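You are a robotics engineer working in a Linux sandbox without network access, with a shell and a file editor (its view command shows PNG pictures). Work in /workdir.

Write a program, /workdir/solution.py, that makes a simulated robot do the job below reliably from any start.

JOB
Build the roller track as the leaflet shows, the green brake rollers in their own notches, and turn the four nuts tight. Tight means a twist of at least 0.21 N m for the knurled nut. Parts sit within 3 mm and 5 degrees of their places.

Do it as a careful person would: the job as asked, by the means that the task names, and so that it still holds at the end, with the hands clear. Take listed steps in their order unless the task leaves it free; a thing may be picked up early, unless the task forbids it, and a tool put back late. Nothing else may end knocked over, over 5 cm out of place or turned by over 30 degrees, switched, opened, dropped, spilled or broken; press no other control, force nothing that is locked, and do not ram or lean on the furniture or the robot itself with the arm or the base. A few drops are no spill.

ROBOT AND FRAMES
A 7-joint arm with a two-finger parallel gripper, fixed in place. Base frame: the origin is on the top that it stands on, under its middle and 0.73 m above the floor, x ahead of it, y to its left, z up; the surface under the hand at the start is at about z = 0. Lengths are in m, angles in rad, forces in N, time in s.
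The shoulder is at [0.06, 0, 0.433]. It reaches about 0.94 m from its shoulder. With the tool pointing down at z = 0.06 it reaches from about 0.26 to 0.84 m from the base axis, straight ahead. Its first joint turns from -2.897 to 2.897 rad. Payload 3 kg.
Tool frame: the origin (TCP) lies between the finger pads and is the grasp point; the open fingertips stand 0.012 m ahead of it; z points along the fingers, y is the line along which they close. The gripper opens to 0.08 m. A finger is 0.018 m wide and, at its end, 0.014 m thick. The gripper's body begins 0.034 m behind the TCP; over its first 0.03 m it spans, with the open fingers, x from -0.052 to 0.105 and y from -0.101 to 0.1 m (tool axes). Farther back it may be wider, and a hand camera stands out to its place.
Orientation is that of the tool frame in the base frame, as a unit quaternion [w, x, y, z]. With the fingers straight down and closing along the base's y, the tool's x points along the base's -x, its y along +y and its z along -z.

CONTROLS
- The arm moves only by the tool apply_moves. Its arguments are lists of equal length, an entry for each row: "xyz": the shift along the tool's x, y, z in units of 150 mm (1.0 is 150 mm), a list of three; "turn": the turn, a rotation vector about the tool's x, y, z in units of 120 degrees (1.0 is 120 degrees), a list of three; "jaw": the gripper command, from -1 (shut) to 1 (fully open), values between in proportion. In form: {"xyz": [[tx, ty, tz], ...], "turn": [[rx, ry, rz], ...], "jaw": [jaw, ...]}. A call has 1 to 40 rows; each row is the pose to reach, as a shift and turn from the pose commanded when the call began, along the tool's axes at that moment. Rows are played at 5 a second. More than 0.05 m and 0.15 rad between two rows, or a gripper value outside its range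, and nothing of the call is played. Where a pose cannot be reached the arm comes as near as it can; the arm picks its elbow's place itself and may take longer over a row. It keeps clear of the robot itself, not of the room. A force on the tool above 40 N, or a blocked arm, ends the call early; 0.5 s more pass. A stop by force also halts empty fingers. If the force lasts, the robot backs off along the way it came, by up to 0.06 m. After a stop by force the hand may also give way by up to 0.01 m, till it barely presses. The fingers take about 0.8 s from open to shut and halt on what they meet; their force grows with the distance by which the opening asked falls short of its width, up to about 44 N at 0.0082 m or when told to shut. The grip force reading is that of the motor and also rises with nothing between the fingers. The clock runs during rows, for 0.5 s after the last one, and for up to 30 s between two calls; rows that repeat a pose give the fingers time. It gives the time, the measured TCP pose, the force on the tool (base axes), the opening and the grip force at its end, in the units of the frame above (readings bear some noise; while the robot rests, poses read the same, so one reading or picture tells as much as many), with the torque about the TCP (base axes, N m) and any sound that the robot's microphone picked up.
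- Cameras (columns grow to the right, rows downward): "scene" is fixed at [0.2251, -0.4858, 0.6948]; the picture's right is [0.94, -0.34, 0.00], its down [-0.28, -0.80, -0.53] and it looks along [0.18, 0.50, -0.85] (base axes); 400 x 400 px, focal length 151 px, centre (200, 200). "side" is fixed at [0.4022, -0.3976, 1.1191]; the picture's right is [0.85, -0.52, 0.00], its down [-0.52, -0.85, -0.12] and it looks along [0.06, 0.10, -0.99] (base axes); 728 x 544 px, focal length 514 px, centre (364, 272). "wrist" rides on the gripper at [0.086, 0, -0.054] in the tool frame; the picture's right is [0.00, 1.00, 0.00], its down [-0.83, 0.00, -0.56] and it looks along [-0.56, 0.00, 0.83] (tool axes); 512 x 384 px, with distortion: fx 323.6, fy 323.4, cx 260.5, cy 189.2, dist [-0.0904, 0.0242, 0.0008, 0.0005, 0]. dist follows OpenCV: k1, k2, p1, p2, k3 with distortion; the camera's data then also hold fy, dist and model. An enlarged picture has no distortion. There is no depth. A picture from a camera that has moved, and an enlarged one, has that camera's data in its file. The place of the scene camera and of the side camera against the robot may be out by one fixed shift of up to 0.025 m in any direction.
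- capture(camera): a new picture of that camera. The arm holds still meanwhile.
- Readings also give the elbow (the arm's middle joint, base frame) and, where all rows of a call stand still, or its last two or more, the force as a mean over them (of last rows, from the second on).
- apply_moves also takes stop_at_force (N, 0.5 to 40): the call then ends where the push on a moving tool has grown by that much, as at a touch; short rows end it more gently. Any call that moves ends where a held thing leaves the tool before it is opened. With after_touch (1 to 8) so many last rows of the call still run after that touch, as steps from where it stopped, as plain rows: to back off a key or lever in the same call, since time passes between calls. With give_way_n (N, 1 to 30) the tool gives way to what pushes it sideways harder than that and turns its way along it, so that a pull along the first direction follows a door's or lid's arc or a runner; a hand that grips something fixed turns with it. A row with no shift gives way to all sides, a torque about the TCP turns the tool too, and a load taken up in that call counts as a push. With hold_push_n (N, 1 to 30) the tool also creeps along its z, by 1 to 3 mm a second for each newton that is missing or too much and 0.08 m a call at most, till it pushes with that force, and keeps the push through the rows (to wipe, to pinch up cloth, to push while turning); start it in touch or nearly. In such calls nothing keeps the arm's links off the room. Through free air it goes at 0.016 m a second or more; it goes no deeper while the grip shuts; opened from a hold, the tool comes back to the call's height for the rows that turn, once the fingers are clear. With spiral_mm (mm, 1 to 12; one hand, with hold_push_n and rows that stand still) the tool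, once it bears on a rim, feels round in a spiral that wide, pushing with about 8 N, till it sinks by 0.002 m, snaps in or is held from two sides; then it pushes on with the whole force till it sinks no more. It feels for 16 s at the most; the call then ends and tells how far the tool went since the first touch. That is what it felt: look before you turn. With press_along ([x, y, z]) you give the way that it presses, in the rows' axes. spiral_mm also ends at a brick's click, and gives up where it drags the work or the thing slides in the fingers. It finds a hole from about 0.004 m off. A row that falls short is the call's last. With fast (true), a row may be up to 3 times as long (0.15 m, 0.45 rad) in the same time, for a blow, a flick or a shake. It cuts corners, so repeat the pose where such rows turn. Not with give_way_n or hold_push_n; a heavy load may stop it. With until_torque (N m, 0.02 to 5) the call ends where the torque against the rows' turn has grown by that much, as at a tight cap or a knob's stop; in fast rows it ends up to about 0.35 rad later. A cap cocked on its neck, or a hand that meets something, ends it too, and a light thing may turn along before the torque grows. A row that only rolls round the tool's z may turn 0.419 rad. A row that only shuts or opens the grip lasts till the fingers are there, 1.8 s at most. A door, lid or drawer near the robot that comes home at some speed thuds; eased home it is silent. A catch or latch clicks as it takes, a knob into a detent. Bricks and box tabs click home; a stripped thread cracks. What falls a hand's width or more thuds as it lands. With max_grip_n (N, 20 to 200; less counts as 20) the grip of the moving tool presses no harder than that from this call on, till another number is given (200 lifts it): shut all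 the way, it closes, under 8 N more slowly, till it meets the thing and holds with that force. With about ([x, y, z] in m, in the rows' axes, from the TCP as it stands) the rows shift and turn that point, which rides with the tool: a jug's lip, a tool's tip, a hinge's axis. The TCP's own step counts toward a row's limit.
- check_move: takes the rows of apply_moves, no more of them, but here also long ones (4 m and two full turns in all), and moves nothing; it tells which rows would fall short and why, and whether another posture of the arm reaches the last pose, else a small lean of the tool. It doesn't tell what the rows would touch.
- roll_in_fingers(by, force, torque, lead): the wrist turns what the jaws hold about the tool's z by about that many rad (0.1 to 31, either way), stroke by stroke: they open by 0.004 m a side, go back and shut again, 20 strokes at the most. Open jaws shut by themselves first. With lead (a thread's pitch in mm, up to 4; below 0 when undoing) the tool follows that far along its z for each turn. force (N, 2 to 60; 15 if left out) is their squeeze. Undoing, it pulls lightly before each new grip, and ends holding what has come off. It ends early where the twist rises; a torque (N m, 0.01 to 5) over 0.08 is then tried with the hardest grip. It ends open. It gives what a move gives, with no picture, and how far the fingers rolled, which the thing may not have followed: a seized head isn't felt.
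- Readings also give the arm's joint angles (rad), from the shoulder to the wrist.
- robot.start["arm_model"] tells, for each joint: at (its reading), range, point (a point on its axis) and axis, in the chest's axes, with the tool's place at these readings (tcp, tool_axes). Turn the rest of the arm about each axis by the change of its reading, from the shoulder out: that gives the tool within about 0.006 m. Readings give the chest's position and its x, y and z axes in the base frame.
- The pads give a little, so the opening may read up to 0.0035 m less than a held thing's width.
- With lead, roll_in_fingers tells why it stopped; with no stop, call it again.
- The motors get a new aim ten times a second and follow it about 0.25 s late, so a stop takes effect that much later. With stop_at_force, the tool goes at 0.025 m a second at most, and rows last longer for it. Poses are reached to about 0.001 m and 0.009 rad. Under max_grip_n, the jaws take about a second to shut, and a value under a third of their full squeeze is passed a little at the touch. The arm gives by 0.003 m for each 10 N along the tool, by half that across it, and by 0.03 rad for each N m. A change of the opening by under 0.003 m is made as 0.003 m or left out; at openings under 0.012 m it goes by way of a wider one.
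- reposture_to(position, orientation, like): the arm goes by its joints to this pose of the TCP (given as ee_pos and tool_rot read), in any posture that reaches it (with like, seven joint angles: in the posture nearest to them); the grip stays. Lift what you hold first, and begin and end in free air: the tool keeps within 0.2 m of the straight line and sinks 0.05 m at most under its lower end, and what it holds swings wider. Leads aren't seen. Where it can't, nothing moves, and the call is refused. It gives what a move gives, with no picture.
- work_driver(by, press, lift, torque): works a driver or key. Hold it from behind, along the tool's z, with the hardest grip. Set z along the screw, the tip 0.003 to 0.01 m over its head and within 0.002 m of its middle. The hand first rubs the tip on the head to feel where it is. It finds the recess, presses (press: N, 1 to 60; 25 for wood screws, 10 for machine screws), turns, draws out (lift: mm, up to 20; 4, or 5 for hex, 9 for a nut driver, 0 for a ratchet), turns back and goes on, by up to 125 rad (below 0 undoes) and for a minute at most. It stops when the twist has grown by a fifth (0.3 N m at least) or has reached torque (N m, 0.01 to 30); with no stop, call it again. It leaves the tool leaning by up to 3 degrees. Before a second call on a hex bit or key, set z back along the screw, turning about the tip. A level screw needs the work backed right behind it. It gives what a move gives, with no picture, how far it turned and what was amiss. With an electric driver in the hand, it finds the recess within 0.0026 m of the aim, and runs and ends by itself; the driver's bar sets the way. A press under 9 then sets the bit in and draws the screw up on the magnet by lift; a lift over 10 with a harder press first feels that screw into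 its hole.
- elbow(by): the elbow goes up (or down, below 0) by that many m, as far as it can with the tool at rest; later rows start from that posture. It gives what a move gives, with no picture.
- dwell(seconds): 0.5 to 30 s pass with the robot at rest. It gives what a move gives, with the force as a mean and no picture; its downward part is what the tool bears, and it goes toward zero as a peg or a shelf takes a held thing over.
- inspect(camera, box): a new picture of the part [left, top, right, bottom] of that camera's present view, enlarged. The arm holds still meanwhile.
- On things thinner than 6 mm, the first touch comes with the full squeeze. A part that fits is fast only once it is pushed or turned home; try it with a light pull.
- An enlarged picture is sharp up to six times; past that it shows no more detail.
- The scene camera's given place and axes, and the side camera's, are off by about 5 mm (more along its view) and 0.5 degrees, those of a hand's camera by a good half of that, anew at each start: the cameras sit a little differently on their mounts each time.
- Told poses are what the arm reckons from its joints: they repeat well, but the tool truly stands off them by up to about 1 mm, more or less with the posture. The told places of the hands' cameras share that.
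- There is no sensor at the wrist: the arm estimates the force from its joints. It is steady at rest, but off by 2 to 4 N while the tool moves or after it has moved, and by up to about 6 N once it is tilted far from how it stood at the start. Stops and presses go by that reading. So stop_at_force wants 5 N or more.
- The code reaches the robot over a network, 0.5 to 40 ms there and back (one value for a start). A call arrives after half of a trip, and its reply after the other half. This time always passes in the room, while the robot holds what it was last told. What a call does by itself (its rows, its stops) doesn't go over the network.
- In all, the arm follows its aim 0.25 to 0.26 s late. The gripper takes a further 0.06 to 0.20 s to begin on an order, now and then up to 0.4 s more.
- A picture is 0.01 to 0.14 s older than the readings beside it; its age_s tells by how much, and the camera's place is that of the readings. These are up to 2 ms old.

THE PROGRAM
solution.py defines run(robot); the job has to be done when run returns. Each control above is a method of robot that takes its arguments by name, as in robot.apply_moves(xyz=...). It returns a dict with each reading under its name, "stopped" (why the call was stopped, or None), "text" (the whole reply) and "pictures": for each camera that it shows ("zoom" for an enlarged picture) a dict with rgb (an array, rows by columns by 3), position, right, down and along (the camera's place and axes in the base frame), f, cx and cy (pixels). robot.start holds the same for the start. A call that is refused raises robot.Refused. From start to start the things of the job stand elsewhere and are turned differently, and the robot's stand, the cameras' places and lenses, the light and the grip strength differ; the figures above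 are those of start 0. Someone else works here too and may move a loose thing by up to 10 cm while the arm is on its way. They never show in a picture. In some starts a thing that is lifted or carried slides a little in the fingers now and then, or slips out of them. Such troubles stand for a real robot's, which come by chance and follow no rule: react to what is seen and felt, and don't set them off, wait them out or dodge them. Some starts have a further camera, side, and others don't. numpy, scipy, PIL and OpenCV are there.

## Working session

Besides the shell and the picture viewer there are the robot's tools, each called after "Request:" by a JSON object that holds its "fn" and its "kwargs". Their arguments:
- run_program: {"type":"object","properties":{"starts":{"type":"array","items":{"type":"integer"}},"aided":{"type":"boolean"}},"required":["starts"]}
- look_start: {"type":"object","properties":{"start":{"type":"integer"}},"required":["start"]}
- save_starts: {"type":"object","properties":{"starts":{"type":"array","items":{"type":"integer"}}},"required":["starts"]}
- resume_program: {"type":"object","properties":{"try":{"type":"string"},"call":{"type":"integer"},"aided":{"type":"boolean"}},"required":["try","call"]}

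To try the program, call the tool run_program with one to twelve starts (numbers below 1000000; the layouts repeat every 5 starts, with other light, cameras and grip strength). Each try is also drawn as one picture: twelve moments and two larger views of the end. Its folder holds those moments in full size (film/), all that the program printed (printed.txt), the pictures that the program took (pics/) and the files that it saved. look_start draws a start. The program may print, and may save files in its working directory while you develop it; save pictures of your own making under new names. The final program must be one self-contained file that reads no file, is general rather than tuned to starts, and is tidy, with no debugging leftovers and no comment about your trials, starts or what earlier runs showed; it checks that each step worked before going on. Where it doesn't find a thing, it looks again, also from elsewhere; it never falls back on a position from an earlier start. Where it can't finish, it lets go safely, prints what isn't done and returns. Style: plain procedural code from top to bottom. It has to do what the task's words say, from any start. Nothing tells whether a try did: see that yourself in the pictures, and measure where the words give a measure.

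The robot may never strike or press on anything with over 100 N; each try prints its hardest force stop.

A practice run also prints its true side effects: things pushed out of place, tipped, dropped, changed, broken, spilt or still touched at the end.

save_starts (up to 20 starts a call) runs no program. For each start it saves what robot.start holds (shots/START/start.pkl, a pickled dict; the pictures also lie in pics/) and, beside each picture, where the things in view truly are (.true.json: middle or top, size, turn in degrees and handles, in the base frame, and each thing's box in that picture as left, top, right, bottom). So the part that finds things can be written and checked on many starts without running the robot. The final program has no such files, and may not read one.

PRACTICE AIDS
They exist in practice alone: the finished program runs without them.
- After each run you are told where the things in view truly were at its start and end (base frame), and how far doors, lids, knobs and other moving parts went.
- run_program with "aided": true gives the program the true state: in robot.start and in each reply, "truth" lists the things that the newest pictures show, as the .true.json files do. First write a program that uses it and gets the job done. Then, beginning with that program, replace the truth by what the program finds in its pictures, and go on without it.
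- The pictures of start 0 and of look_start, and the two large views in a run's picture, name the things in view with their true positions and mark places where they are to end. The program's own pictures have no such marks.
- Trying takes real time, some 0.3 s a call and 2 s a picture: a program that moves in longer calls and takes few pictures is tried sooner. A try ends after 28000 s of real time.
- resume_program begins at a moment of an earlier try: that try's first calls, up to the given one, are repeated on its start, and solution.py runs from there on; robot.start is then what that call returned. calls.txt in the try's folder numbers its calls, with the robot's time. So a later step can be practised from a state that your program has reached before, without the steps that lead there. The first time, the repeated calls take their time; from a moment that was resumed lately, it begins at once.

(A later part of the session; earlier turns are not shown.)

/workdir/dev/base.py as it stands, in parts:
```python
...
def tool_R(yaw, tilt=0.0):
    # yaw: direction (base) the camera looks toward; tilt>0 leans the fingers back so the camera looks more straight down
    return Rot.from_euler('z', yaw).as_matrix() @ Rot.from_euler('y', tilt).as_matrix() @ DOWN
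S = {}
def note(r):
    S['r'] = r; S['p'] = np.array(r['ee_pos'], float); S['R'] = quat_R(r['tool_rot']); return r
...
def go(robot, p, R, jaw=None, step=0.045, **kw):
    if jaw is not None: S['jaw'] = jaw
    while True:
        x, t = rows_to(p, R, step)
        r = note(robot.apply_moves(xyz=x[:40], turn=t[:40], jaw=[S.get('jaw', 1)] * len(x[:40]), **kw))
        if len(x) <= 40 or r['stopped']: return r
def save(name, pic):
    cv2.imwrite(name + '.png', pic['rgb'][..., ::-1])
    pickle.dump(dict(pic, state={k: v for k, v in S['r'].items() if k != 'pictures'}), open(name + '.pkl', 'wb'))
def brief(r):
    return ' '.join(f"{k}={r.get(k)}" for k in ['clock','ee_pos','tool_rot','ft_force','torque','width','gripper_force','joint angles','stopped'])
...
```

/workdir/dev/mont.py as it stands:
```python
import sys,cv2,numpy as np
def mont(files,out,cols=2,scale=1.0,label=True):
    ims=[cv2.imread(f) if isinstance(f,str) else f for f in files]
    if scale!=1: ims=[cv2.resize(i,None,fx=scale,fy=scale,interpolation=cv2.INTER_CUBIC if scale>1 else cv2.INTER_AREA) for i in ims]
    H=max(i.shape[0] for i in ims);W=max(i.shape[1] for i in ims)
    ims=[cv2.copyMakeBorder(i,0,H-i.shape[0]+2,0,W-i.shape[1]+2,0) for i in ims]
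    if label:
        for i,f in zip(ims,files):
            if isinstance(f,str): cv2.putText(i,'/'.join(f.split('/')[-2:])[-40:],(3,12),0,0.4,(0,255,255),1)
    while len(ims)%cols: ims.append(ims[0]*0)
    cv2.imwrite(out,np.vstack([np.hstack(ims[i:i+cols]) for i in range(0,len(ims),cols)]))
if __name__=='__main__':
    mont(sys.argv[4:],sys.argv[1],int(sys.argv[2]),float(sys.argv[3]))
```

View /workdir/v/a.png

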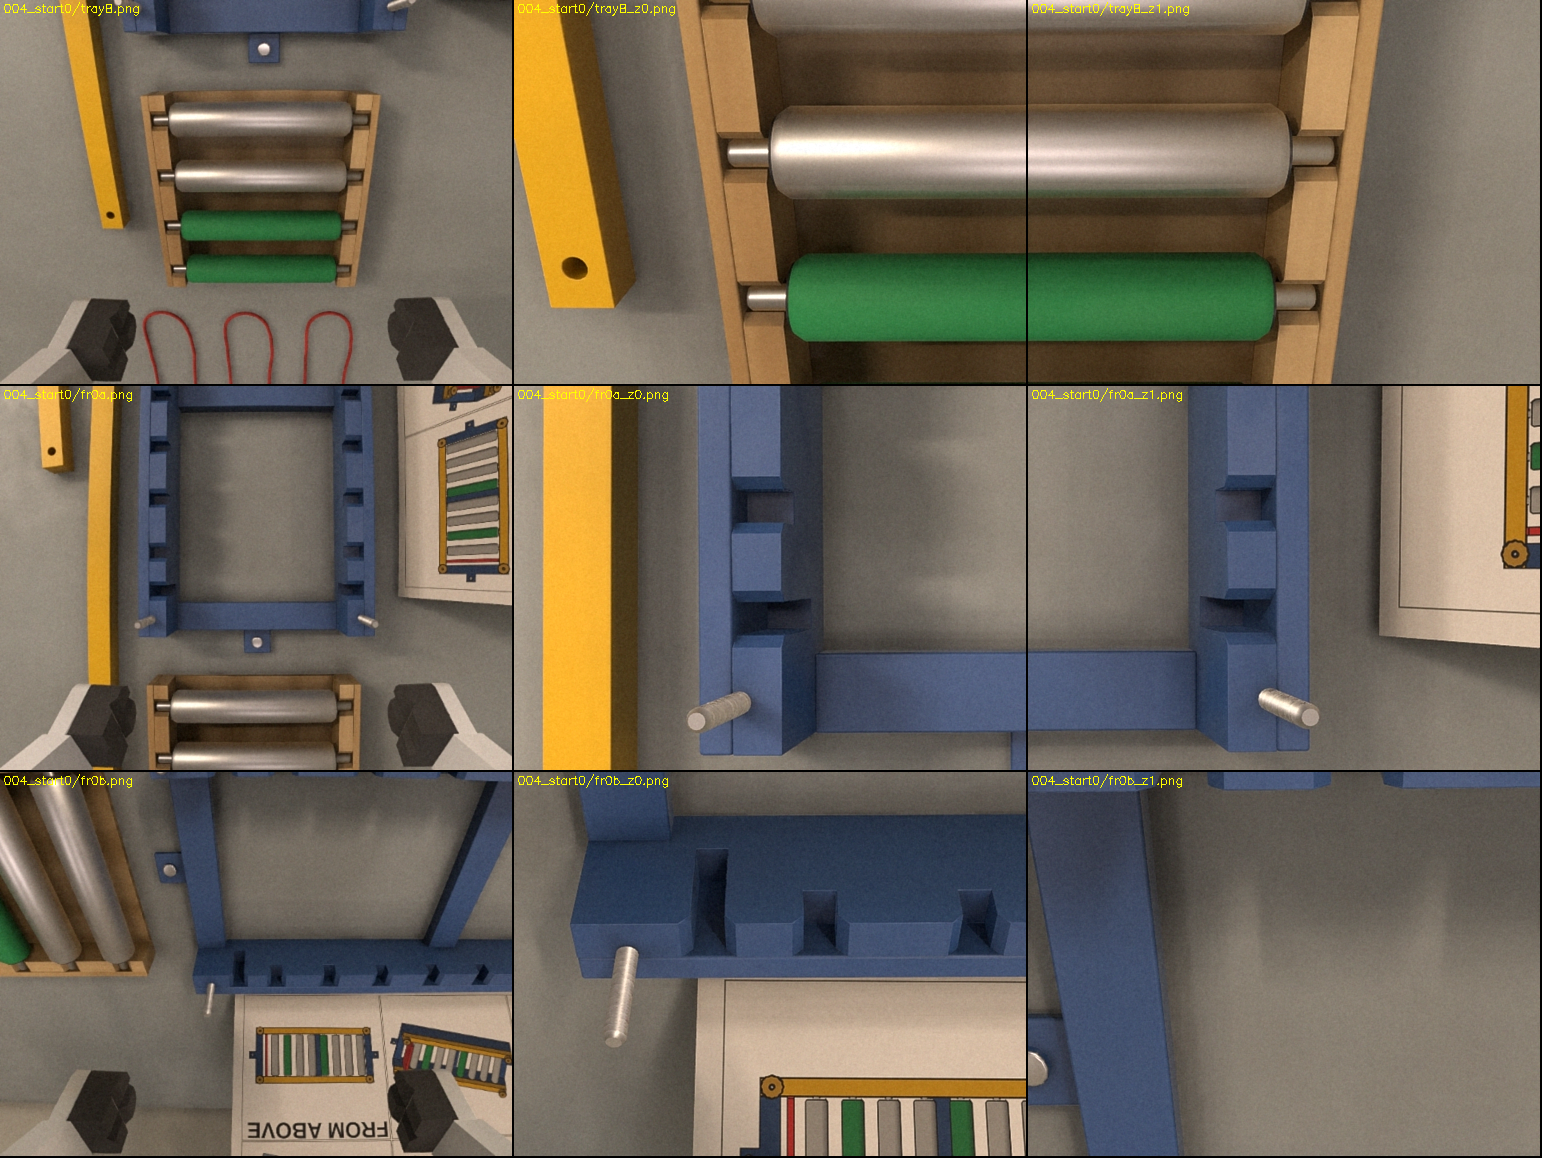

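View /workdir/v/b.png

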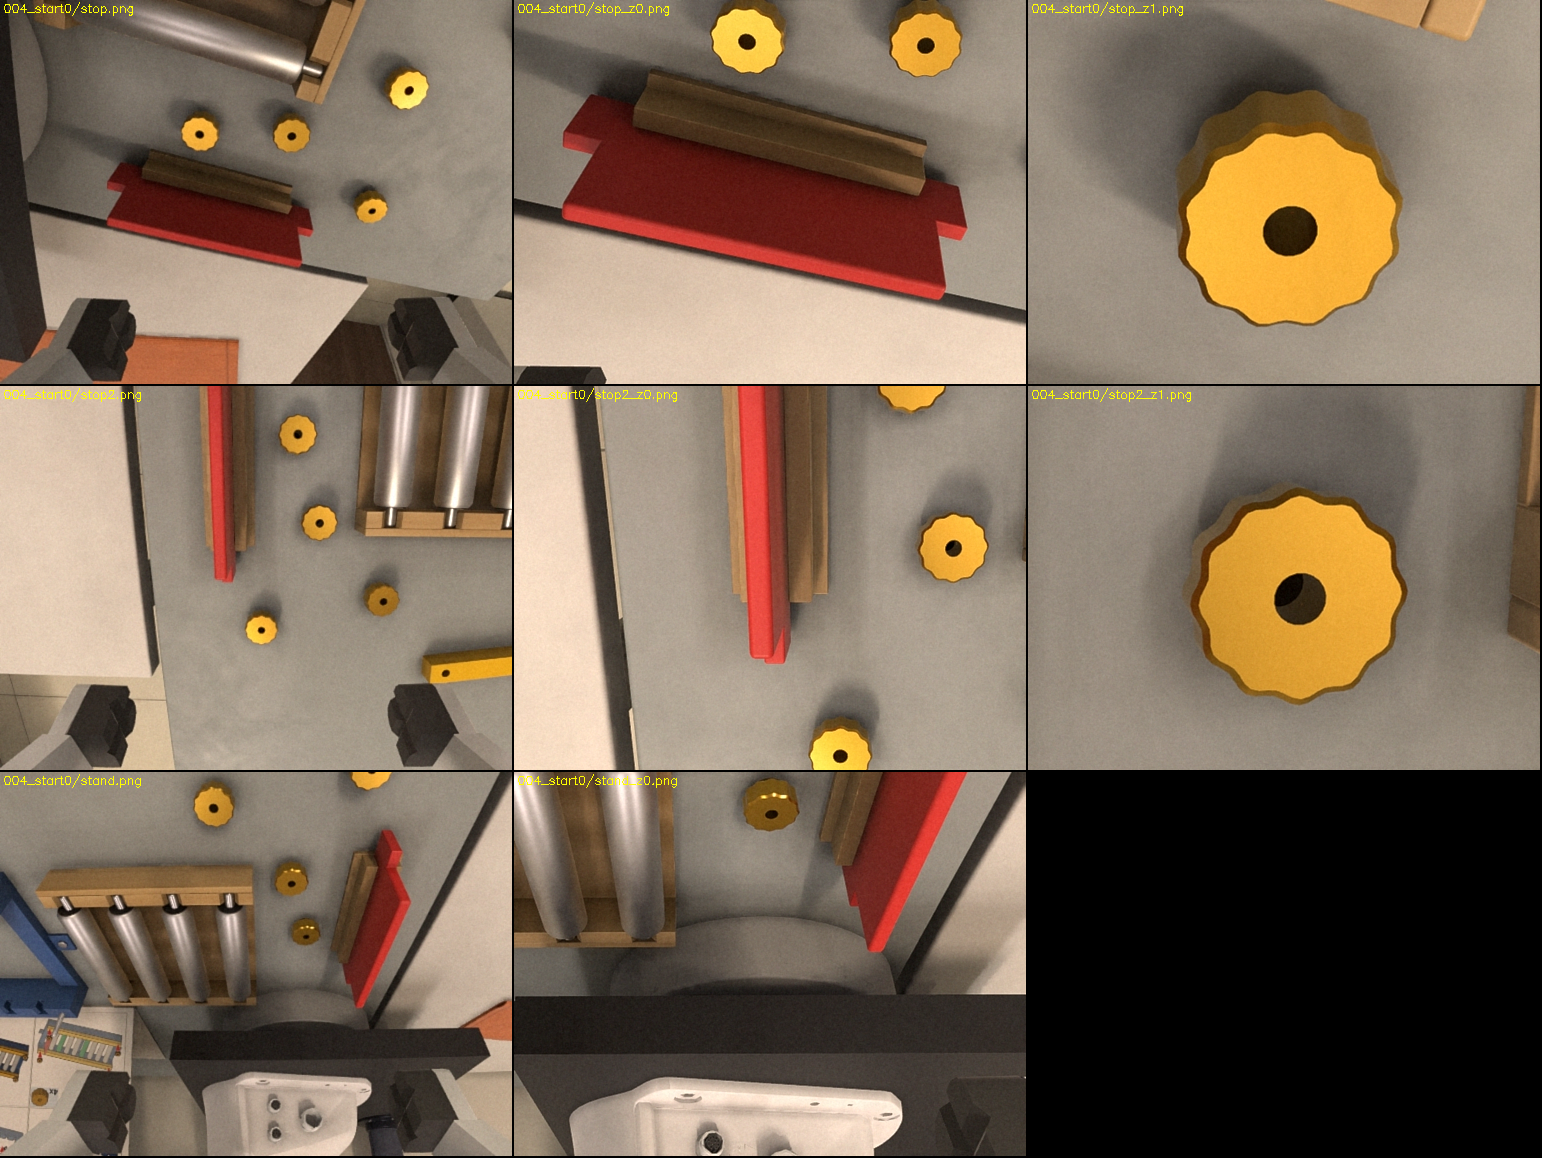

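View /workdir/v/c.png

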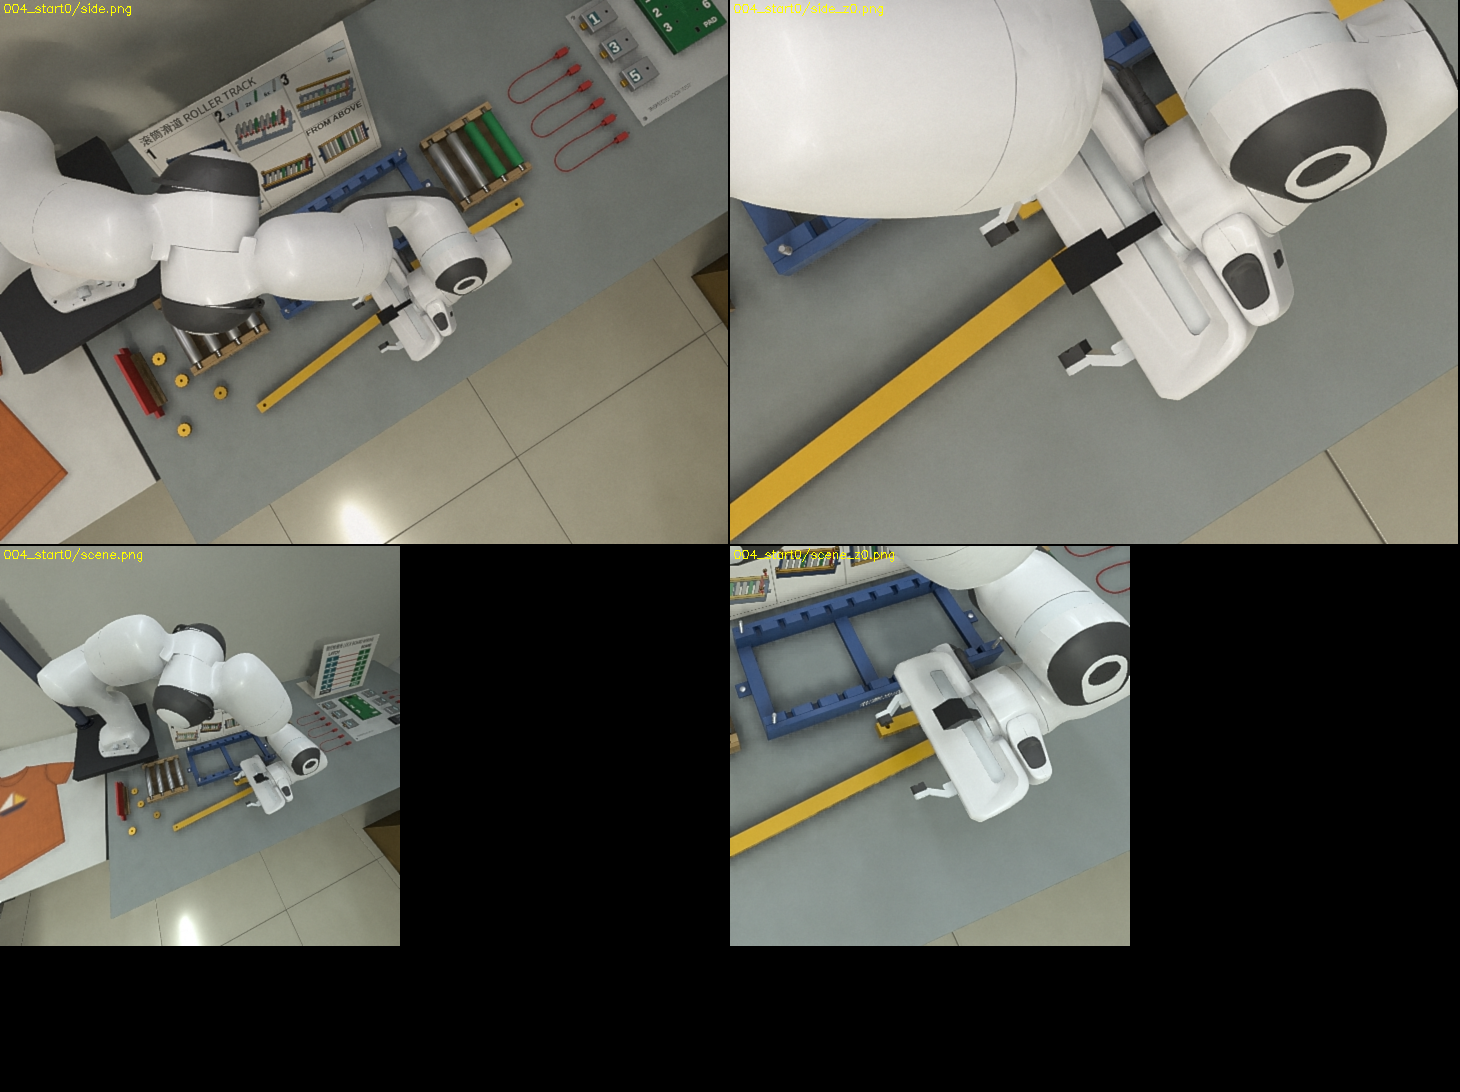

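```bash
cd /workdir; cat > dev/tri.py <<'EOF'
import sys;sys.path.insert(0,'/workdir/dev')
from base import *
np.set_printoptions(precision=4,suppress=True,linewidth=160)
def L(n): return pickle.load(open('/workdir/runs/'+n+'.pkl','rb'))
def ray(pic,uv):
    if 'dist' in pic:
        K=np.array([[pic['f'],0,pic['cx']],[0,pic['fy'],pic['cy']],[0,0,1]])
        x,y=cv2.undistortPoints(np.array([[uv]],float),K,pic['dist'])[0,0]
    else: x,y=(uv[0]-pic['cx'])/pic['f'],(uv[1]-pic['cy'])/pic['f']
    d=pic['along']+x*pic['right']+y*pic['down'];return pic['position'],d/np.linalg.norm(d)
def tri(*obs):
    A=np.zeros((3,3));b=np.zeros(3);rs=[ray(L(n),uv) for n,uv in obs]
    for o,d in rs: M=np.eye(3)-np.outer(d,d);A+=M;b+=M@o
    P=np.linalg.solve(A,b);return P,[round(np.linalg.norm(np.cross(P-o,d))*1e3,2) for o,d in rs]
def pl(n,uv,z,ax=2):
    o,d=ray(L(n),uv);return o+d*(z-o[ax])/d[ax]
EOF
cat > dev/t.py <<'EOF'
from tri import *
a='004_start0/';b='003_start0/'
print('stud top',tri((a+'fr0a_z1',(282,331)),(a+'fr0b_z0',(102,269)),(b+'frame_z0',(103,338))))
print('stud base',tri((a+'fr0a_z1',(240,313)),(a+'fr0b_z0',(114,183))))
print('corner',tri((a+'fr0a_z1',(280,364)),(a+'fr0b_z0',(66,205))))
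print('corner in',tri((a+'fr0a_z1',(200,364)),(a+'fr0b_z0',(58,151))))
print('notch bottom',tri((a+'fr0a_z1',(187,103)),(a+'fr0b_z0',(322,119))))
print('slot bottom',tri((a+'fr0a_z1',(172,211)),(a+'fr0b_z0',(214,77))))
print('cross top',tri((a+'fr0a_z1',(168,265)),(a+'fr0b_z0',(156,68))))
print('stud top2',tri((a+'fr0a_z0',(182,335)),(b+'frame_z0',(99,43)),(b+'frame2_z0',(23,110))))
print('stud top3',tri((b+'frame_z1',(389,38)),(b+'frame2_z1',(478,114))))
print('stud top4',tri((b+'frame_z1',(392,331)),(b+'frame2_z1',(361,334))))
print('nut',tri((a+'stop_z1',(262,230)),(a+'stop2_z1',(272,212))))
print('stop top',tri((a+'stop_z0',(430,292)),(a+'stop2_z0',(247,271))))
print('stop ear',tri((a+'stop_z0',(451,233)),(a+'stop2_z0',(262,276))))
for uv in [(50,212),(430,292)]: print(pl(a+'stop_z0',uv,-0.045,0))
for uv in [(50,132),(80,95),(451,227),(447,186),(420,222),(88,140)]: print(pl(a+'stop_z0',uv,-0.041,0))
print('plate'); 
for uv in [(171,288),(490,283),(174,259),(478,256)]: print(pl(a+'stand',uv,0.1),pl(a+'stand',uv,0.08))
EOF
cd dev; python3 t.py
```

```text
stud top (array([ 0.6611, -0.1196,  0.0755]), [np.float64(2.33), np.float64(1.45), np.float64(1.02)])
stud base (array([ 0.6608, -0.1226,  0.0493]), [np.float64(1.4), np.float64(1.4)])
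corner (array([ 0.6753, -0.1112,  0.0472]), [np.float64(0.88), np.float64(0.88)])
corner in (array([ 0.6749, -0.1326,  0.0469]), [np.float64(1.32), np.float64(1.32)])
notch bottom (array([ 0.6036, -0.1331,  0.0351]), [np.float64(1.26), np.float64(1.26)])
slot bottom (array([ 0.6343, -0.1328,  0.017 ]), [np.float64(1.46), np.float64(1.46)])
cross top (array([ 0.6512, -0.1331,  0.0133]), [np.float64(1.19), np.float64(1.19)])
stud top2 (array([ 0.6623, -0.2847,  0.0768]), [np.float64(1.75), np.float64(1.39), np.float64(0.39)])
stud top3 (array([ 0.2844, -0.2854,  0.0767]), [np.float64(0.12), np.float64(0.12)])
stud top4 (array([ 0.2822, -0.1204,  0.0744]), [np.float64(0.07), np.float64(0.07)])
nut (array([ 0.0241, -0.2893,  0.0208]), [np.float64(0.27), np.float64(0.27)])
stop top (array([-0.0461, -0.3184,  0.0737]), [np.float64(0.02), np.float64(0.02)])
stop ear (array([-0.0453, -0.3317,  0.0375]), [np.float64(0.06), np.float64(0.06)])
[-0.045  -0.1827  0.0774]
[-0.045  -0.3178  0.0749]
[-0.041  -0.1687  0.0412]
[-0.041  -0.1697  0.0129]
[-0.041  -0.3298  0.039 ]
[-0.041  -0.332   0.0102]
[-0.041  -0.3157  0.0407]
[-0.041  -0.1822  0.0405]
plate
[ 0.149  -0.1116  0.1   ] [ 0.1641 -0.06    0.08  ]
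[-0.2115 -0.1158  0.1   ] [-0.2502 -0.0648  0.08  ]
[ 0.1295 -0.1841  0.1   ] [ 0.1417 -0.1433  0.08  ]
[-0.1587 -0.185   0.1   ] [-0.1895 -0.1443  0.08  ]
```

```bash
cd /workdir; cat > dev/e3.py <<'EOF'
def run(robot):
    note(robot.start)
    go(robot, [S['p'][0], S['p'][1], 0.38], tool_R(0))
    go(robot, [0.45, -0.3, 0.3], tool_R(0))
    go(robot, [0.45, -0.2, 0.16], tool_R(np.pi / 2))
    def st(tag):
        print(tag, S['p'] * 1e3, (Rot.from_matrix(S['R'] @ tool_R(np.pi / 2).T).as_rotvec() * 1e3).round(1), S['r']['ft_force'], S['r']['torque'], S['r']['clock'], S['r']['joint angles'])
    st('arr')
    for i in range(2): note(robot.dwell(seconds=1)); st('dwell')
    for ax in range(3):
        for d in [0.5, 0.5, 0.5, -0.5, -0.5, -0.5, -0.5, 2, -2]:
            v = [0, 0, 0]; v[ax] = d / 150
            note(robot.apply_moves(xyz=[v], turn=[[0, 0, 0]], jaw=[1])); st(f'ax{ax} {d}')
    for ax in [2, 1]:
        for d in [3, 3, 3, -3, -3, -3, -3, 10, -10]:
            v = [0, 0, 0]; v[ax] = d / 1000 / np.radians(120)
            note(robot.apply_moves(xyz=[[0, 0, 0]], turn=[v], jaw=[1])); st(f'rot{ax} {d}')
    for j, nm in [(1, 'open'), (-0.35, 'half'), (-1, 'shut')]:
        r = note(robot.apply_moves(xyz=[[0, 0, 0]] * 2, turn=[[0, 0, 0]] * 2, jaw=[j] * 2)); print(brief(r))
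        save('f_' + nm, robot.inspect(camera='wrist', box=[0, 0, 512, 384])['pictures']['zoom'])
        save('fz_' + nm, robot.inspect(camera='wrist', box=[40, 264, 200, 384] if j == 1 else [160, 240, 352, 384])['pictures']['zoom'])
    go(robot, [0.3, -0.35, 0.2], tool_R(np.pi / 2), jaw=0)
    def chk(tag, p, R):
        d = S['R'].T @ (np.array(p) - S['p']); w = Rot.from_matrix(S['R'].T @ R).as_rotvec()
        n = 10
        r = robot.check_move(xyz=[list(d * k / n / .15) for k in range(1, n + 1)], turn=[list(w * k / n / np.radians(120)) for k in range(1, n + 1)], jaw=[0] * n)
        print(tag, {k: v for k, v in r.items() if k != 'pictures'})
    Y = lambda a: Rot.from_euler('y', -a).as_matrix()
    for a in [0.3, 0.4, 0.45, 0.5, 0.6]: chk(f'far {a}', [0.875, -0.208, 0.03], Y(a) @ tool_R(np.pi / 2))
    for a in [0, 0.1, 0.2]: chk(f'far2 {a}', [0.829, -0.208, 0.03], Y(a) @ tool_R(np.pi / 2))
    for a in [0, -0.1, -0.2, -0.3, -0.4]: chk(f'nut {a}', [0.009, -0.142, 0.015], tool_R(np.pi / 2, a))
    for a in [0, -0.1, -0.2]: chk(f'r1 {a}', [0.075, -0.22, 0.03], tool_R(np.pi / 2, a))
    for a in [0, -0.1, -0.2]: chk(f'r1 up {a}', [0.075, -0.22, 0.1], tool_R(np.pi / 2, a))
    for a in [0, -0.1, -0.2]: chk(f'stop {a}', [-0.045, -0.26, 0.065], tool_R(np.pi / 2, a))
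    for a in [0, -0.1, -0.2]: chk(f'stop up {a}', [-0.045, -0.26, 0.12], tool_R(np.pi / 2, a))
EOF
cat dev/base.py dev/e3.py > solution.py
```

```text
(no output)
```

Request:
{"fn": "run_program", "kwargs": {"starts": [0]}}

```text
start 0: the program ran to its end; ended at 50 s after 85 calls; force stops 0; side effects: none; picture: runs/005_start0/film.png
truly, at the start (base frame, m): steel roller middle [0.213, -0.208, 0.026], turned 0.0 degrees; steel roller middle [0.783, -0.208, 0.026], turned 0.0 degrees; steel roller middle [0.121, -0.208, 0.026], turned 0.0 degrees; green brake roller middle [0.829, -0.208, 0.026], turned 0.0 degrees; steel roller middle [0.737, -0.208, 0.026], turned 0.0 degrees; steel roller middle [0.075, -0.208, 0.026], turned 0.0 degrees; green brake roller middle [0.875, -0.208, 0.026], turned 0.0 degrees; steel roller middle [0.167, -0.208, 0.026], turned 0.0 degrees; end stop middle [-0.045, -0.25, 0.038], turned 0.0 degrees; guide rail middle [0.331, -0.405, 0.009], turned 6.0 degrees; guide rail middle [0.637, -0.343, 0.009], turned -1.0 degrees; knurled nut middle [-0.02, -0.379, 0.009], turned -91.0 degrees; knurled nut middle [0.08, -0.354, 0.009], turned -57.0 degrees; knurled nut middle [0.024, -0.289, 0.009], turned -117.0 degrees; knurled nut middle [0.006, -0.226, 0.009], turned -89.0 degrees; track leaflet middle [0.439, 0.022, 0.133], turned -1.0 degrees
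truly, at the end (base frame, m): steel roller middle [0.213, -0.208, 0.026], turned 0.0 degrees; steel roller middle [0.783, -0.208, 0.026], turned 0.0 degrees; steel roller middle [0.121, -0.208, 0.026], turned 0.0 degrees; green brake roller middle [0.829, -0.208, 0.026], turned 0.0 degrees; steel roller middle [0.737, -0.208, 0.026], turned 0.0 degrees; steel roller middle [0.075, -0.208, 0.026], turned 0.0 degrees; green brake roller middle [0.875, -0.208, 0.026], turned 0.0 degrees; steel roller middle [0.167, -0.208, 0.026], turned 0.0 degrees; end stop middle [-0.045, -0.25, 0.038], turned 0.0 degrees; guide rail middle [0.331, -0.405, 0.009], turned 6.0 degrees; guide rail middle [0.637, -0.343, 0.009], turned -1.0 degrees; knurled nut middle [-0.02, -0.379, 0.009], turned -91.0 degrees; knurled nut middle [0.08, -0.354, 0.009], turned -57.0 degrees; knurled nut middle [0.024, -0.289, 0.009], turned -117.0 degrees; knurled nut middle [0.006, -0.226, 0.009], turned -89.0 degrees; track leaflet middle [0.439, 0.022, 0.133], turned -1.0 degrees
 meet the robot's body; short by 0.023 m and 0.017 rad; no clear posture reaches the last pose from here; it does with the tool turned by [0.524, 0.0, 0.0] rad about the base axes)", 'would fall short': "row 9, 10 (row 9: the arm would meet the robot's body; short by 0.023 m and 0.017 rad; no clear posture reaches the last pose from here; it does with the tool turned by [0.524, 0.0, 0.0] rad about the base axes)"}
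nut -0.3 {'stopped': None, 'text': "would fall short: row 9, 10 (row 9: the arm would meet the robot's body; short by 0.013 m and 0.017 rad; no clear posture reaches the last pose from here; it does with the tool turned by [0.524, 0.0, 0.0] rad about the base axes)", 'would fall short': "row 9, 10 (row 9: the arm would meet the robot's body; short by 0.013 m and 0.017 rad; no clear posture reaches the last pose from here; it does with the tool turned by [0.524, 0.0, 0.0] rad about the base axes)"}
nut -0.4 {'stopped': None, 'text': "would fall short: row 10 (row 10: the arm would meet the robot's body; short by 0.043 m and 0.035 rad; no clear posture reaches the last pose from here; it does with the tool turned by [0.367, 0.349, 0.14] rad about the base axes)", 'would fall short': "row 10 (row 10: the arm would meet the robot's body; short by 0.043 m and 0.035 rad; no clear posture reaches the last pose from here; it does with the tool turned by [0.367, 0.349, 0.14] rad about the base axes)"}
r1 0 {'stopped': None, 'text': 'every row is in reach', 'every row is in reach': ''}
r1 -0.1 {'stopped': None, 'text': 'every row is in reach', 'every row is in reach': ''}
r1 -0.2 {'stopped': None, 'text': 'every row is in reach', 'every row is in reach': ''}
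r1 up 0 {'stopped': None, 'text': 'every row is in reach', 'every row is in reach': ''}
r1 up -0.1 {'stopped': None, 'text': 'every row is in reach', 'every row is in reach': ''}
r1 up -0.2 {'stopped': None, 'text': 'every row is in reach', 'every row is in reach': ''}
stop 0 {'stopped': None, 'text': 'every row is in reach', 'every row is in reach': ''}
stop -0.1 {'stopped': None, 'text': 'every row is in reach', 'every row is in reach': ''}
stop -0.2 {'stopped': None, 'text': 'every row is in reach', 'every row is in reach': ''}
stop up 0 {'stopped': None, 'text': 'every row is in reach', 'every row is in reach': ''}
stop up -0.1 {'stopped': None, 'text': 'every row is in reach', 'every row is in reach': ''}
stop up -0.2 {'stopped': None, 'text': 'every row is in reach', 'every row is in reach': ''}
```

```bash
cd /workdir; r=$(ls -d runs/*|tail -1); cut -c1-420 $r/printed.txt; python3 dev/mont.py v/a.png 3 1 $r/f_*.png $r/fz*.png
```

```text
arr [ 451.1 -200.9  159.6] [ 4.2 -1.4 -2.8] [-0.1, 0.6, 0.7] [-0.03, -0.07, -0.06] 7.3 [-0.311, 0.286, -0.136, 2.58, 0.154, 0.281, -2.157]
dwell [ 451.1 -200.9  159.5] [ 4.2 -1.4 -2.8] [-0.2, 0.6, 0.5] [-0.03, -0.08, -0.07] 8.8 [-0.311, 0.286, -0.136, 2.58, 0.154, 0.281, -2.157]
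dwell [ 451.1 -200.9  159.5] [ 4.2 -1.4 -2.8] [-0.2, 0.8, 0.6] [-0.04, -0.08, -0.07] 10.4 [-0.311, 0.286, -0.136, 2.58, 0.154, 0.281, -2.157]
ax0 0.5 [ 451.1 -200.9  159.5] [ 4.2 -1.4 -2.8] [-0.2, 0.8, 0.6] [-0.04, -0.07, -0.07] 11.1 [-0.311, 0.286, -0.136, 2.58, 0.154, 0.281, -2.157]
ax0 0.5 [ 450.6 -202.   159.3] [ 4.2 -1.4 -2.8] [0.0, 1.2, 0.5] [-0.06, 0.02, -0.18] 11.8 [-0.314, 0.288, -0.136, 2.58, 0.154, 0.281, -2.159]
ax0 0.5 [ 450.7 -201.9  159.3] [ 4.2 -1.4 -2.8] [0.0, 1.3, 0.5] [-0.07, 0.01, -0.17] 12.5 [-0.312, 0.288, -0.136, 2.58, 0.154, 0.281, -2.159]
ax0 -0.5 [ 450.7 -201.9  159.3] [ 4.2 -1.4 -2.8] [-0.1, 1.3, 0.5] [-0.07, 0.01, -0.17] 13.3 [-0.312, 0.288, -0.136, 2.58, 0.154, 0.281, -2.159]
ax0 -0.5 [ 451.  -200.8  159.2] [ 4.2 -1.4 -2.8] [-0.5, 0.8, 0.1] [-0.12, 0.06, -0.13] 14.0 [-0.311, 0.288, -0.136, 2.58, 0.154, 0.281, -2.157]
ax0 -0.5 [ 451.  -200.9  159.2] [ 4.2 -1.4 -2.8] [-0.4, 0.8, -0.1] [-0.12, 0.06, -0.14] 14.7 [-0.311, 0.286, -0.136, 2.58, 0.154, 0.281, -2.157]
ax0 -0.5 [ 451.6 -199.9  159.3] [ 4.2 -1.4 -2.8] [-0.6, 0.4, -0.2] [-0.09, -0.08, -0.19] 15.4 [-0.309, 0.286, -0.134, 2.58, 0.154, 0.279, -2.154]
ax0 2 [ 450.7 -201.9  159.4] [ 4.2 -1.4 -2.8] [0.2, 1.6, -0.5] [-0.13, 0.08, -0.1] 16.2 [-0.314, 0.288, -0.134, 2.58, 0.154, 0.281, -2.159]
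ax0 -2 [ 451.4 -200.2  160.5] [ 4.2 -1.4 -2.8] [0.6, 0.8, -1.3] [-0.01, 0.01, -0.04] 16.9 [-0.311, 0.284, -0.136, 2.581, 0.152, 0.283, -2.154]
ax1 0.5 [ 450.2 -199.9  160.4] [ 4.2 -1.4 -2.8] [0.7, 0.6, -1.7] [0.09, 0.06, -0.11] 17.6 [-0.311, 0.283, -0.136, 2.585, 0.152, 0.281, -2.154]
ax1 0.5 [ 450.3 -199.9  160.4] [ 4.2 -1.4 -2.8] [0.8, 0.4, -1.7] [0.11, 0.07, -0.11] 18.3 [-0.311, 0.283, -0.136, 2.583, 0.152, 0.281, -2.154]
ax1 0.5 [ 449.3 -199.6  160.2] [ 4.2 -1.4 -2.8] [1.1, 0.3, -1.5] [0.07, 0.08, -0.16] 19.1 [-0.311, 0.281, -0.136, 2.587, 0.152, 0.279, -2.154]
ax1 -0.5 [ 449.4 -199.7  160.3] [ 4.2 -1.4 -2.8] [1.1, 0.3, -1.5] [0.07, 0.08, -0.16] 19.8 [-0.311, 0.281, -0.136, 2.587, 0.152, 0.279, -2.154]
ax1 -0.5 [ 450.4 -199.9  160. ] [ 4.2 -1.4 -2.8] [0.1, 0.3, -1.3] [0.0, 0.09, -0.15] 20.5 [-0.311, 0.283, -0.136, 2.583, 0.152, 0.281, -2.154]
ax1 -0.5 [ 450.3 -199.9  160. ] [ 4.2 -1.4 -2.8] [-0.1, 0.3, -1.3] [-0.01, 0.07, -0.15] 21.2 [-0.311, 0.283, -0.136, 2.583, 0.152, 0.281, -2.154]
ax1 -0.5 [ 451.5 -200.3  160.1] [ 4.2 -1.4 -2.8] [-0.3, 0.3, -1.0] [-0.1, 0.06, -0.09] 21.9 [-0.311, 0.284, -0.136, 2.58, 0.152, 0.283, -2.154]
ax1 2 [ 449.8 -199.9  160. ] [ 4.2 -1.4 -2.8] [0.0, -0.3, -0.7] [-0.06, 0.06, -0.12] 22.7 [-0.311, 0.283, -0.134, 2.587, 0.152, 0.279, -2.154]
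ax1 -2 [ 451.9 -200.5  159.9] [ 4.2 -1.4 -2.8] [-0.5, 0.0, -0.5] [0.0, -0.15, 0.0] 23.4 [-0.311, 0.286, -0.134, 2.58, 0.152, 0.283, -2.154]
ax2 0.5 [ 451.7 -200.3  158.8] [ 4.2 -1.4 -2.8] [-0.2, 0.0, -0.1] [0.04, -0.13, -0.07] 24.1 [-0.312, 0.29, -0.133, 2.578, 0.152, 0.279, -2.154]
ax2 0.5 [ 451.7 -200.3  158.9] [ 4.2 -1.4 -2.8] [-0.3, 0.0, -0.3] [0.04, -0.14, -0.07] 24.8 [-0.312, 0.29, -0.133, 2.578, 0.152, 0.279, -2.154]
ax2 0.5 [ 451.7 -200.3  158.9] [ 4.2 -1.4 -2.8] [-0.3, 0.0, -0.1] [0.04, -0.14, -0.07] 25.6 [-0.312, 0.29, -0.133, 2.578, 0.152, 0.279, -2.154]
ax2 -0.5 [ 451.7 -200.3  158.9] [ 4.2 -1.4 -2.8] [-0.2, 0.0, -0.3] [0.04, -0.13, -0.07] 26.3 [-0.312, 0.29, -0.133, 2.578, 0.152, 0.279, -2.154]
ax2 -0.5 [ 451.7 -200.3  158.9] [ 4.2 -1.4 -2.8] [-0.3, 0.0, -0.2] [0.04, -0.13, -0.08] 27.0 [-0.312, 0.29, -0.133, 2.578, 0.152, 0.279, -2.154]
ax2 -0.5 [ 451.6 -200.2  159.8] [ 4.2 -1.4 -2.8] [-0.2, 0.4, -1.0] [0.07, -0.12, -0.12] 27.7 [-0.311, 0.286, -0.134, 2.58, 0.152, 0.283, -2.154]
ax2 -0.5 [ 451.6 -200.2  159.8] [ 4.2 -1.4 -2.8] [-0.2, 0.4, -1.0] [0.06, -0.12, -0.12] 28.5 [-0.311, 0.286, -0.134, 2.58, 0.152, 0.283, -2.154]
ax2 2 [ 451.8 -200.3  158.2] [ 4.2 -1.4 -2.8] [0.0, 0.2, -0.1] [0.07, -0.09, -0.03] 29.2 [-0.312, 0.291, -0.133, 2.578, 0.154, 0.278, -2.154]
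ax2 -2 [ 452.  -200.2  160.2] [ 4.2 -1.4 -2.8] [0.0, 0.3, -0.6] [0.11, 0.0, -0.09] 29.9 [-0.311, 0.284, -0.134, 2.58, 0.15, 0.283, -2.152]
rot2 3 [ 452.  -200.2  160.1] [ 4.2 -1.4 -2.8] [0.0, 0.3, -0.6] [0.12, -0.01, -0.08] 30.6 [-0.311, 0.284, -0.134, 2.58, 0.15, 0.283, -2.152]
rot2 3 [ 452.  -200.2  160.1] [  4.2  -1.4 -11.3] [-0.1, 0.3, -0.6] [0.2, 0.04, -0.16] 31.4 [-0.309, 0.284, -0.136, 2.58, 0.152, 0.283, -2.145]
rot2 3 [ 452.  -200.2  160.1] [  4.2  -1.4 -11.3] [-0.1, 0.4, -0.6] [0.19, 0.03, -0.17] 32.1 [-0.309, 0.284, -0.136, 2.58, 0.152, 0.283, -2.145]
rot2 -3 [ 452.  -200.2  160.1] [  4.2  -1.4 -11.3] [-0.1, 0.4, -0.5] [0.2, 0.04, -0.16] 32.8 [-0.309, 0.284, -0.136, 2.58, 0.152, 0.283, -2.145]
rot2 -3 [ 452.  -200.2  160.1] [  4.2  -1.4 -11.3] [-0.1, 0.2, -0.5] [0.21, 0.04, -0.16] 33.5 [-0.309, 0.284, -0.136, 2.58, 0.152, 0.283, -2.145]
rot2 -3 [ 452.  -200.2  160.1] [ 4.2 -1.4 -2.8] [-0.3, 0.0, -0.6] [0.06, 0.02, -0.13] 34.3 [-0.312, 0.284, -0.134, 2.58, 0.15, 0.283, -2.152]
rot2 -3 [ 452.  -200.2  160.1] [ 4.2 -1.4 -2.8] [-0.3, 0.0, -0.5] [0.06, 0.02, -0.13] 35.0 [-0.312, 0.284, -0.134, 2.58, 0.15, 0.283, -2.152]
rot2 10 [ 452.  -200.2  160. ] [  4.2  -1.4 -11.3] [-0.4, 0.1, -0.6] [0.06, -0.07, -0.14] 35.7 [-0.309, 0.284, -0.136, 2.58, 0.152, 0.283, -2.145]
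rot2 -10 [ 452.1 -200.2  160. ] [ 4.2 -1.4 -2.8] [-0.4, 0.1, -0.5] [0.12, -0.09, -0.08] 36.4 [-0.312, 0.286, -0.134, 2.58, 0.15, 0.283, -2.152]
rot1 3 [ 452.  -200.4  160. ] [-5.7  2.8 -2.8] [-0.2, -0.1, -0.5] [0.2, -0.03, -0.2] 37.1 [-0.298, 0.286, -0.147, 2.58, 0.133, 0.279, -2.133]
rot1 3 [ 452.1 -200.1  159.9] [-5.7  2.8 -2.8] [-0.3, -0.2, -0.4] [0.21, -0.04, -0.19] 37.9 [-0.298, 0.286, -0.147, 2.58, 0.133, 0.279, -2.135]
rot1 3 [ 452.1 -200.1  159.9] [-5.7  2.8 -2.8] [-0.3, -0.1, -0.4] [0.2, -0.04, -0.19] 38.6 [-0.298, 0.286, -0.147, 2.58, 0.133, 0.279, -2.135]
rot1 -3 [ 452.1 -200.1  159.9] [-5.7  2.8 -2.8] [-0.3, -0.2, -0.5] [0.21, -0.04, -0.19] 39.3 [-0.298, 0.286, -0.147, 2.58, 0.133, 0.279, -2.135]
rot1 -3 [ 452.1 -200.1  159.9] [-5.7  2.8 -2.8] [-0.3, -0.1, -0.5] [0.21, -0.04, -0.19] 40.0 [-0.298, 0.286, -0.147, 2.58, 0.133, 0.279, -2.135]
rot1 -3 [ 452.1 -200.1  159.9] [-5.7  2.8 -2.8] [-0.4, -0.2, -0.5] [0.21, -0.03, -0.19] 40.8 [-0.298, 0.286, -0.147, 2.58, 0.133, 0.279, -2.135]
rot1 -3 [ 451.1 -199.8  159.9] [ 4.2 -1.4 -2.8] [-0.5, -0.5, -0.3] [0.24, 0.01, -0.05] 41.5 [-0.312, 0.284, -0.133, 2.583, 0.15, 0.281, -2.152]
rot1 10 [ 451.  -200.   159.9] [-5.7  0.  -2.8] [-0.7, -0.6, -0.5] [0.21, 0.01, -0.19] 42.2 [-0.298, 0.284, -0.147, 2.583, 0.133, 0.278, -2.135]
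rot1 -10 [ 451.1 -199.7  159.8] [ 2.8 -2.8 -2.8] [-1.2, -0.7, 0.2] [0.25, -0.17, -0.25] 42.9 [-0.312, 0.284, -0.133, 2.583, 0.15, 0.281, -2.152]
clock=43.9 ee_pos=[0.451, -0.1999, 0.1599] tool_rot=[0.002, -0.706, 0.708, 0.001] ft_force=[-1.2, -0.7, 0.3] torque=[0.25, -0.16, -0.26] width=0.08 gripper_force=0.0 joint angles=[-0.312, 0.284, -0.133, 2.581, 0.15, 0.281, -2.152] stopped=None
clock=45.5 ee_pos=[0.451, -0.1999, 0.1598] tool_rot=[0.002, -0.706, 0.708, 0.001] ft_force=[-1.1, -0.6, 0.3] torque=[0.24, -0.16, -0.26] width=0.0256 gripper_force=0.1 joint angles=[-0.312, 0.284, -0.133, 2.581, 0.15, 0.281, -2.152] stopped=None
clock=46.7 ee_pos=[0.4511, -0.1999, 0.1598] tool_rot=[0.002, -0.706, 0.708, 0.001] ft_force=[-1.1, -0.7, 0.3] torque=[0.24, -0.17, -0.26] width=0.0 gripper_force=34.1 joint angles=[-0.312, 0.284, -0.133, 2.581, 0.15, 0.279, -2.152] stopped=None
far 0.3 {'stopped': None, 'text': 'would fall short: row 10 (row 10: the arm is stretched; short by 0.02 m and 0.017 rad; no clear posture reaches the last pose from here)', 'would fall short': 'row 10 (row 10: the arm is stretched; short by 0.02 m and 0.017 rad; no clear posture reaches the last pose from here)'}
far 0.4 {'stopped': None, 'text': 'would fall short: row 10 (row 10: the arm is stretched; short by 0.007 m and 0.0 rad; no clear posture reaches the last pose from here)', 'would fall short': 'row 10 (row 10: the arm is stretched; short by 0.007 m and 0.0 rad; no clear posture reaches the last pose from here)'}
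far 0.45 {'stopped': None, 'text': 'every row is in reach', 'every row is in reach': ''}
far 0.5 {'stopped': None, 'text': 'every row is in reach', 'every row is in reach': ''}
far 0.6 {'stopped': None, 'text': 'every row is in reach', 'every row is in reach': ''}
far2 0 {'stopped': None, 'text': 'would fall short: row 10 (row 10: the arm is stretched; short by 0.019 m and 0.0 rad; no clear posture reaches the last pose from here)', 'would fall short': 'row 10 (row 10: the arm is stretched; short by 0.019 m and 0.0 rad; no clear posture reaches the last pose from here)'}
far2 0.1 {'stopped': None, 'text': 'every row is in reach', 'every row is in reach': ''}
far2 0.2 {'stopped': None, 'text': 'every row is in reach', 'every row is in reach': ''}
nut 0 {'stopped': None, 'text': "would fall short: row 9, 10 (row 9: the arm would meet the robot's body; short by 0.039 m and 0.0 rad; no clear posture reaches the last pose from here)", 'would fall short': "row 9, 10 (row 9: the arm would meet the robot's body; short by 0.039 m and 0.0 rad; no clear posture reaches the last pose from here)"}
nut -0.1 {'stopped': None, 'text': 'would fall short: row 9, 10 (row 9: joint 4, 6 at its end (1 is at the shoulder); short by 0.031 m and 0.0 rad; no clear posture reaches the last pose from here)', 'would fall short': 'row 9, 10 (row 9: joint 4, 6 at its end (1 is at the shoulder); short by 0.031 m and 0.0 rad; no clear posture reaches the last pose from here)'}
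nut -0.2 {'stopped': None, 'text': "would fall short: row 9, 10 (row 9: the arm would meet the robot's body; short by 0.023 m and 0.017 rad; no clear posture reaches the last pose from here; it does with the tool turned by [0.524, 0.0, 0.0] rad about the base axes)", 'would fall short': "row 9, 10 (row 9: the arm would meet the robot's body; short by 0.023 m and 0.017 rad; no clear posture reaches the last pose from 
nut -0.3 {'stopped': None, 'text': "would fall short: row 9, 10 (row 9: the arm would meet the robot's body; short by 0.013 m and 0.017 rad; no clear posture reaches the last pose from here; it does with the tool turned by [0.524, 0.0, 0.0] rad about the base axes)", 'would fall short': "row 9, 10 (row 9: the arm would meet the robot's body; short by 0.013 m and 0.017 rad; no clear posture reaches the last pose from 
nut -0.4 {'stopped': None, 'text': "would fall short: row 10 (row 10: the arm would meet the robot's body; short by 0.043 m and 0.035 rad; no clear posture reaches the last pose from here; it does with the tool turned by [0.367, 0.349, 0.14] rad about the base axes)", 'would fall short': "row 10 (row 10: the arm would meet the robot's body; short by 0.043 m and 0.035 rad; no clear posture reaches the last pose from h
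r1 0 {'stopped': None, 'text': 'every row is in reach', 'every row is in reach': ''}
r1 -0.1 {'stopped': None, 'text': 'every row is in reach', 'every row is in reach': ''}
r1 -0.2 {'stopped': None, 'text': 'every row is in reach', 'every row is in reach': ''}
r1 up 0 {'stopped': None, 'text': 'every row is in reach', 'every row is in reach': ''}
r1 up -0.1 {'stopped': None, 'text': 'every row is in reach', 'every row is in reach': ''}
r1 up -0.2 {'stopped': None, 'text': 'every row is in reach', 'every row is in reach': ''}
stop 0 {'stopped': None, 'text': 'every row is in reach', 'every row is in reach': ''}
stop -0.1 {'stopped': None, 'text': 'every row is in reach', 'every row is in reach': ''}
stop -0.2 {'stopped': None, 'text': 'every row is in reach', 'every row is in reach': ''}
stop up 0 {'stopped': None, 'text': 'every row is in reach', 'every row is in reach': ''}
stop up -0.1 {'stopped': None, 'text': 'every row is in reach', 'every row is in reach': ''}
stop up -0.2 {'stopped': None, 'text': 'every row is in reach', 'every row is in reach': ''}
```

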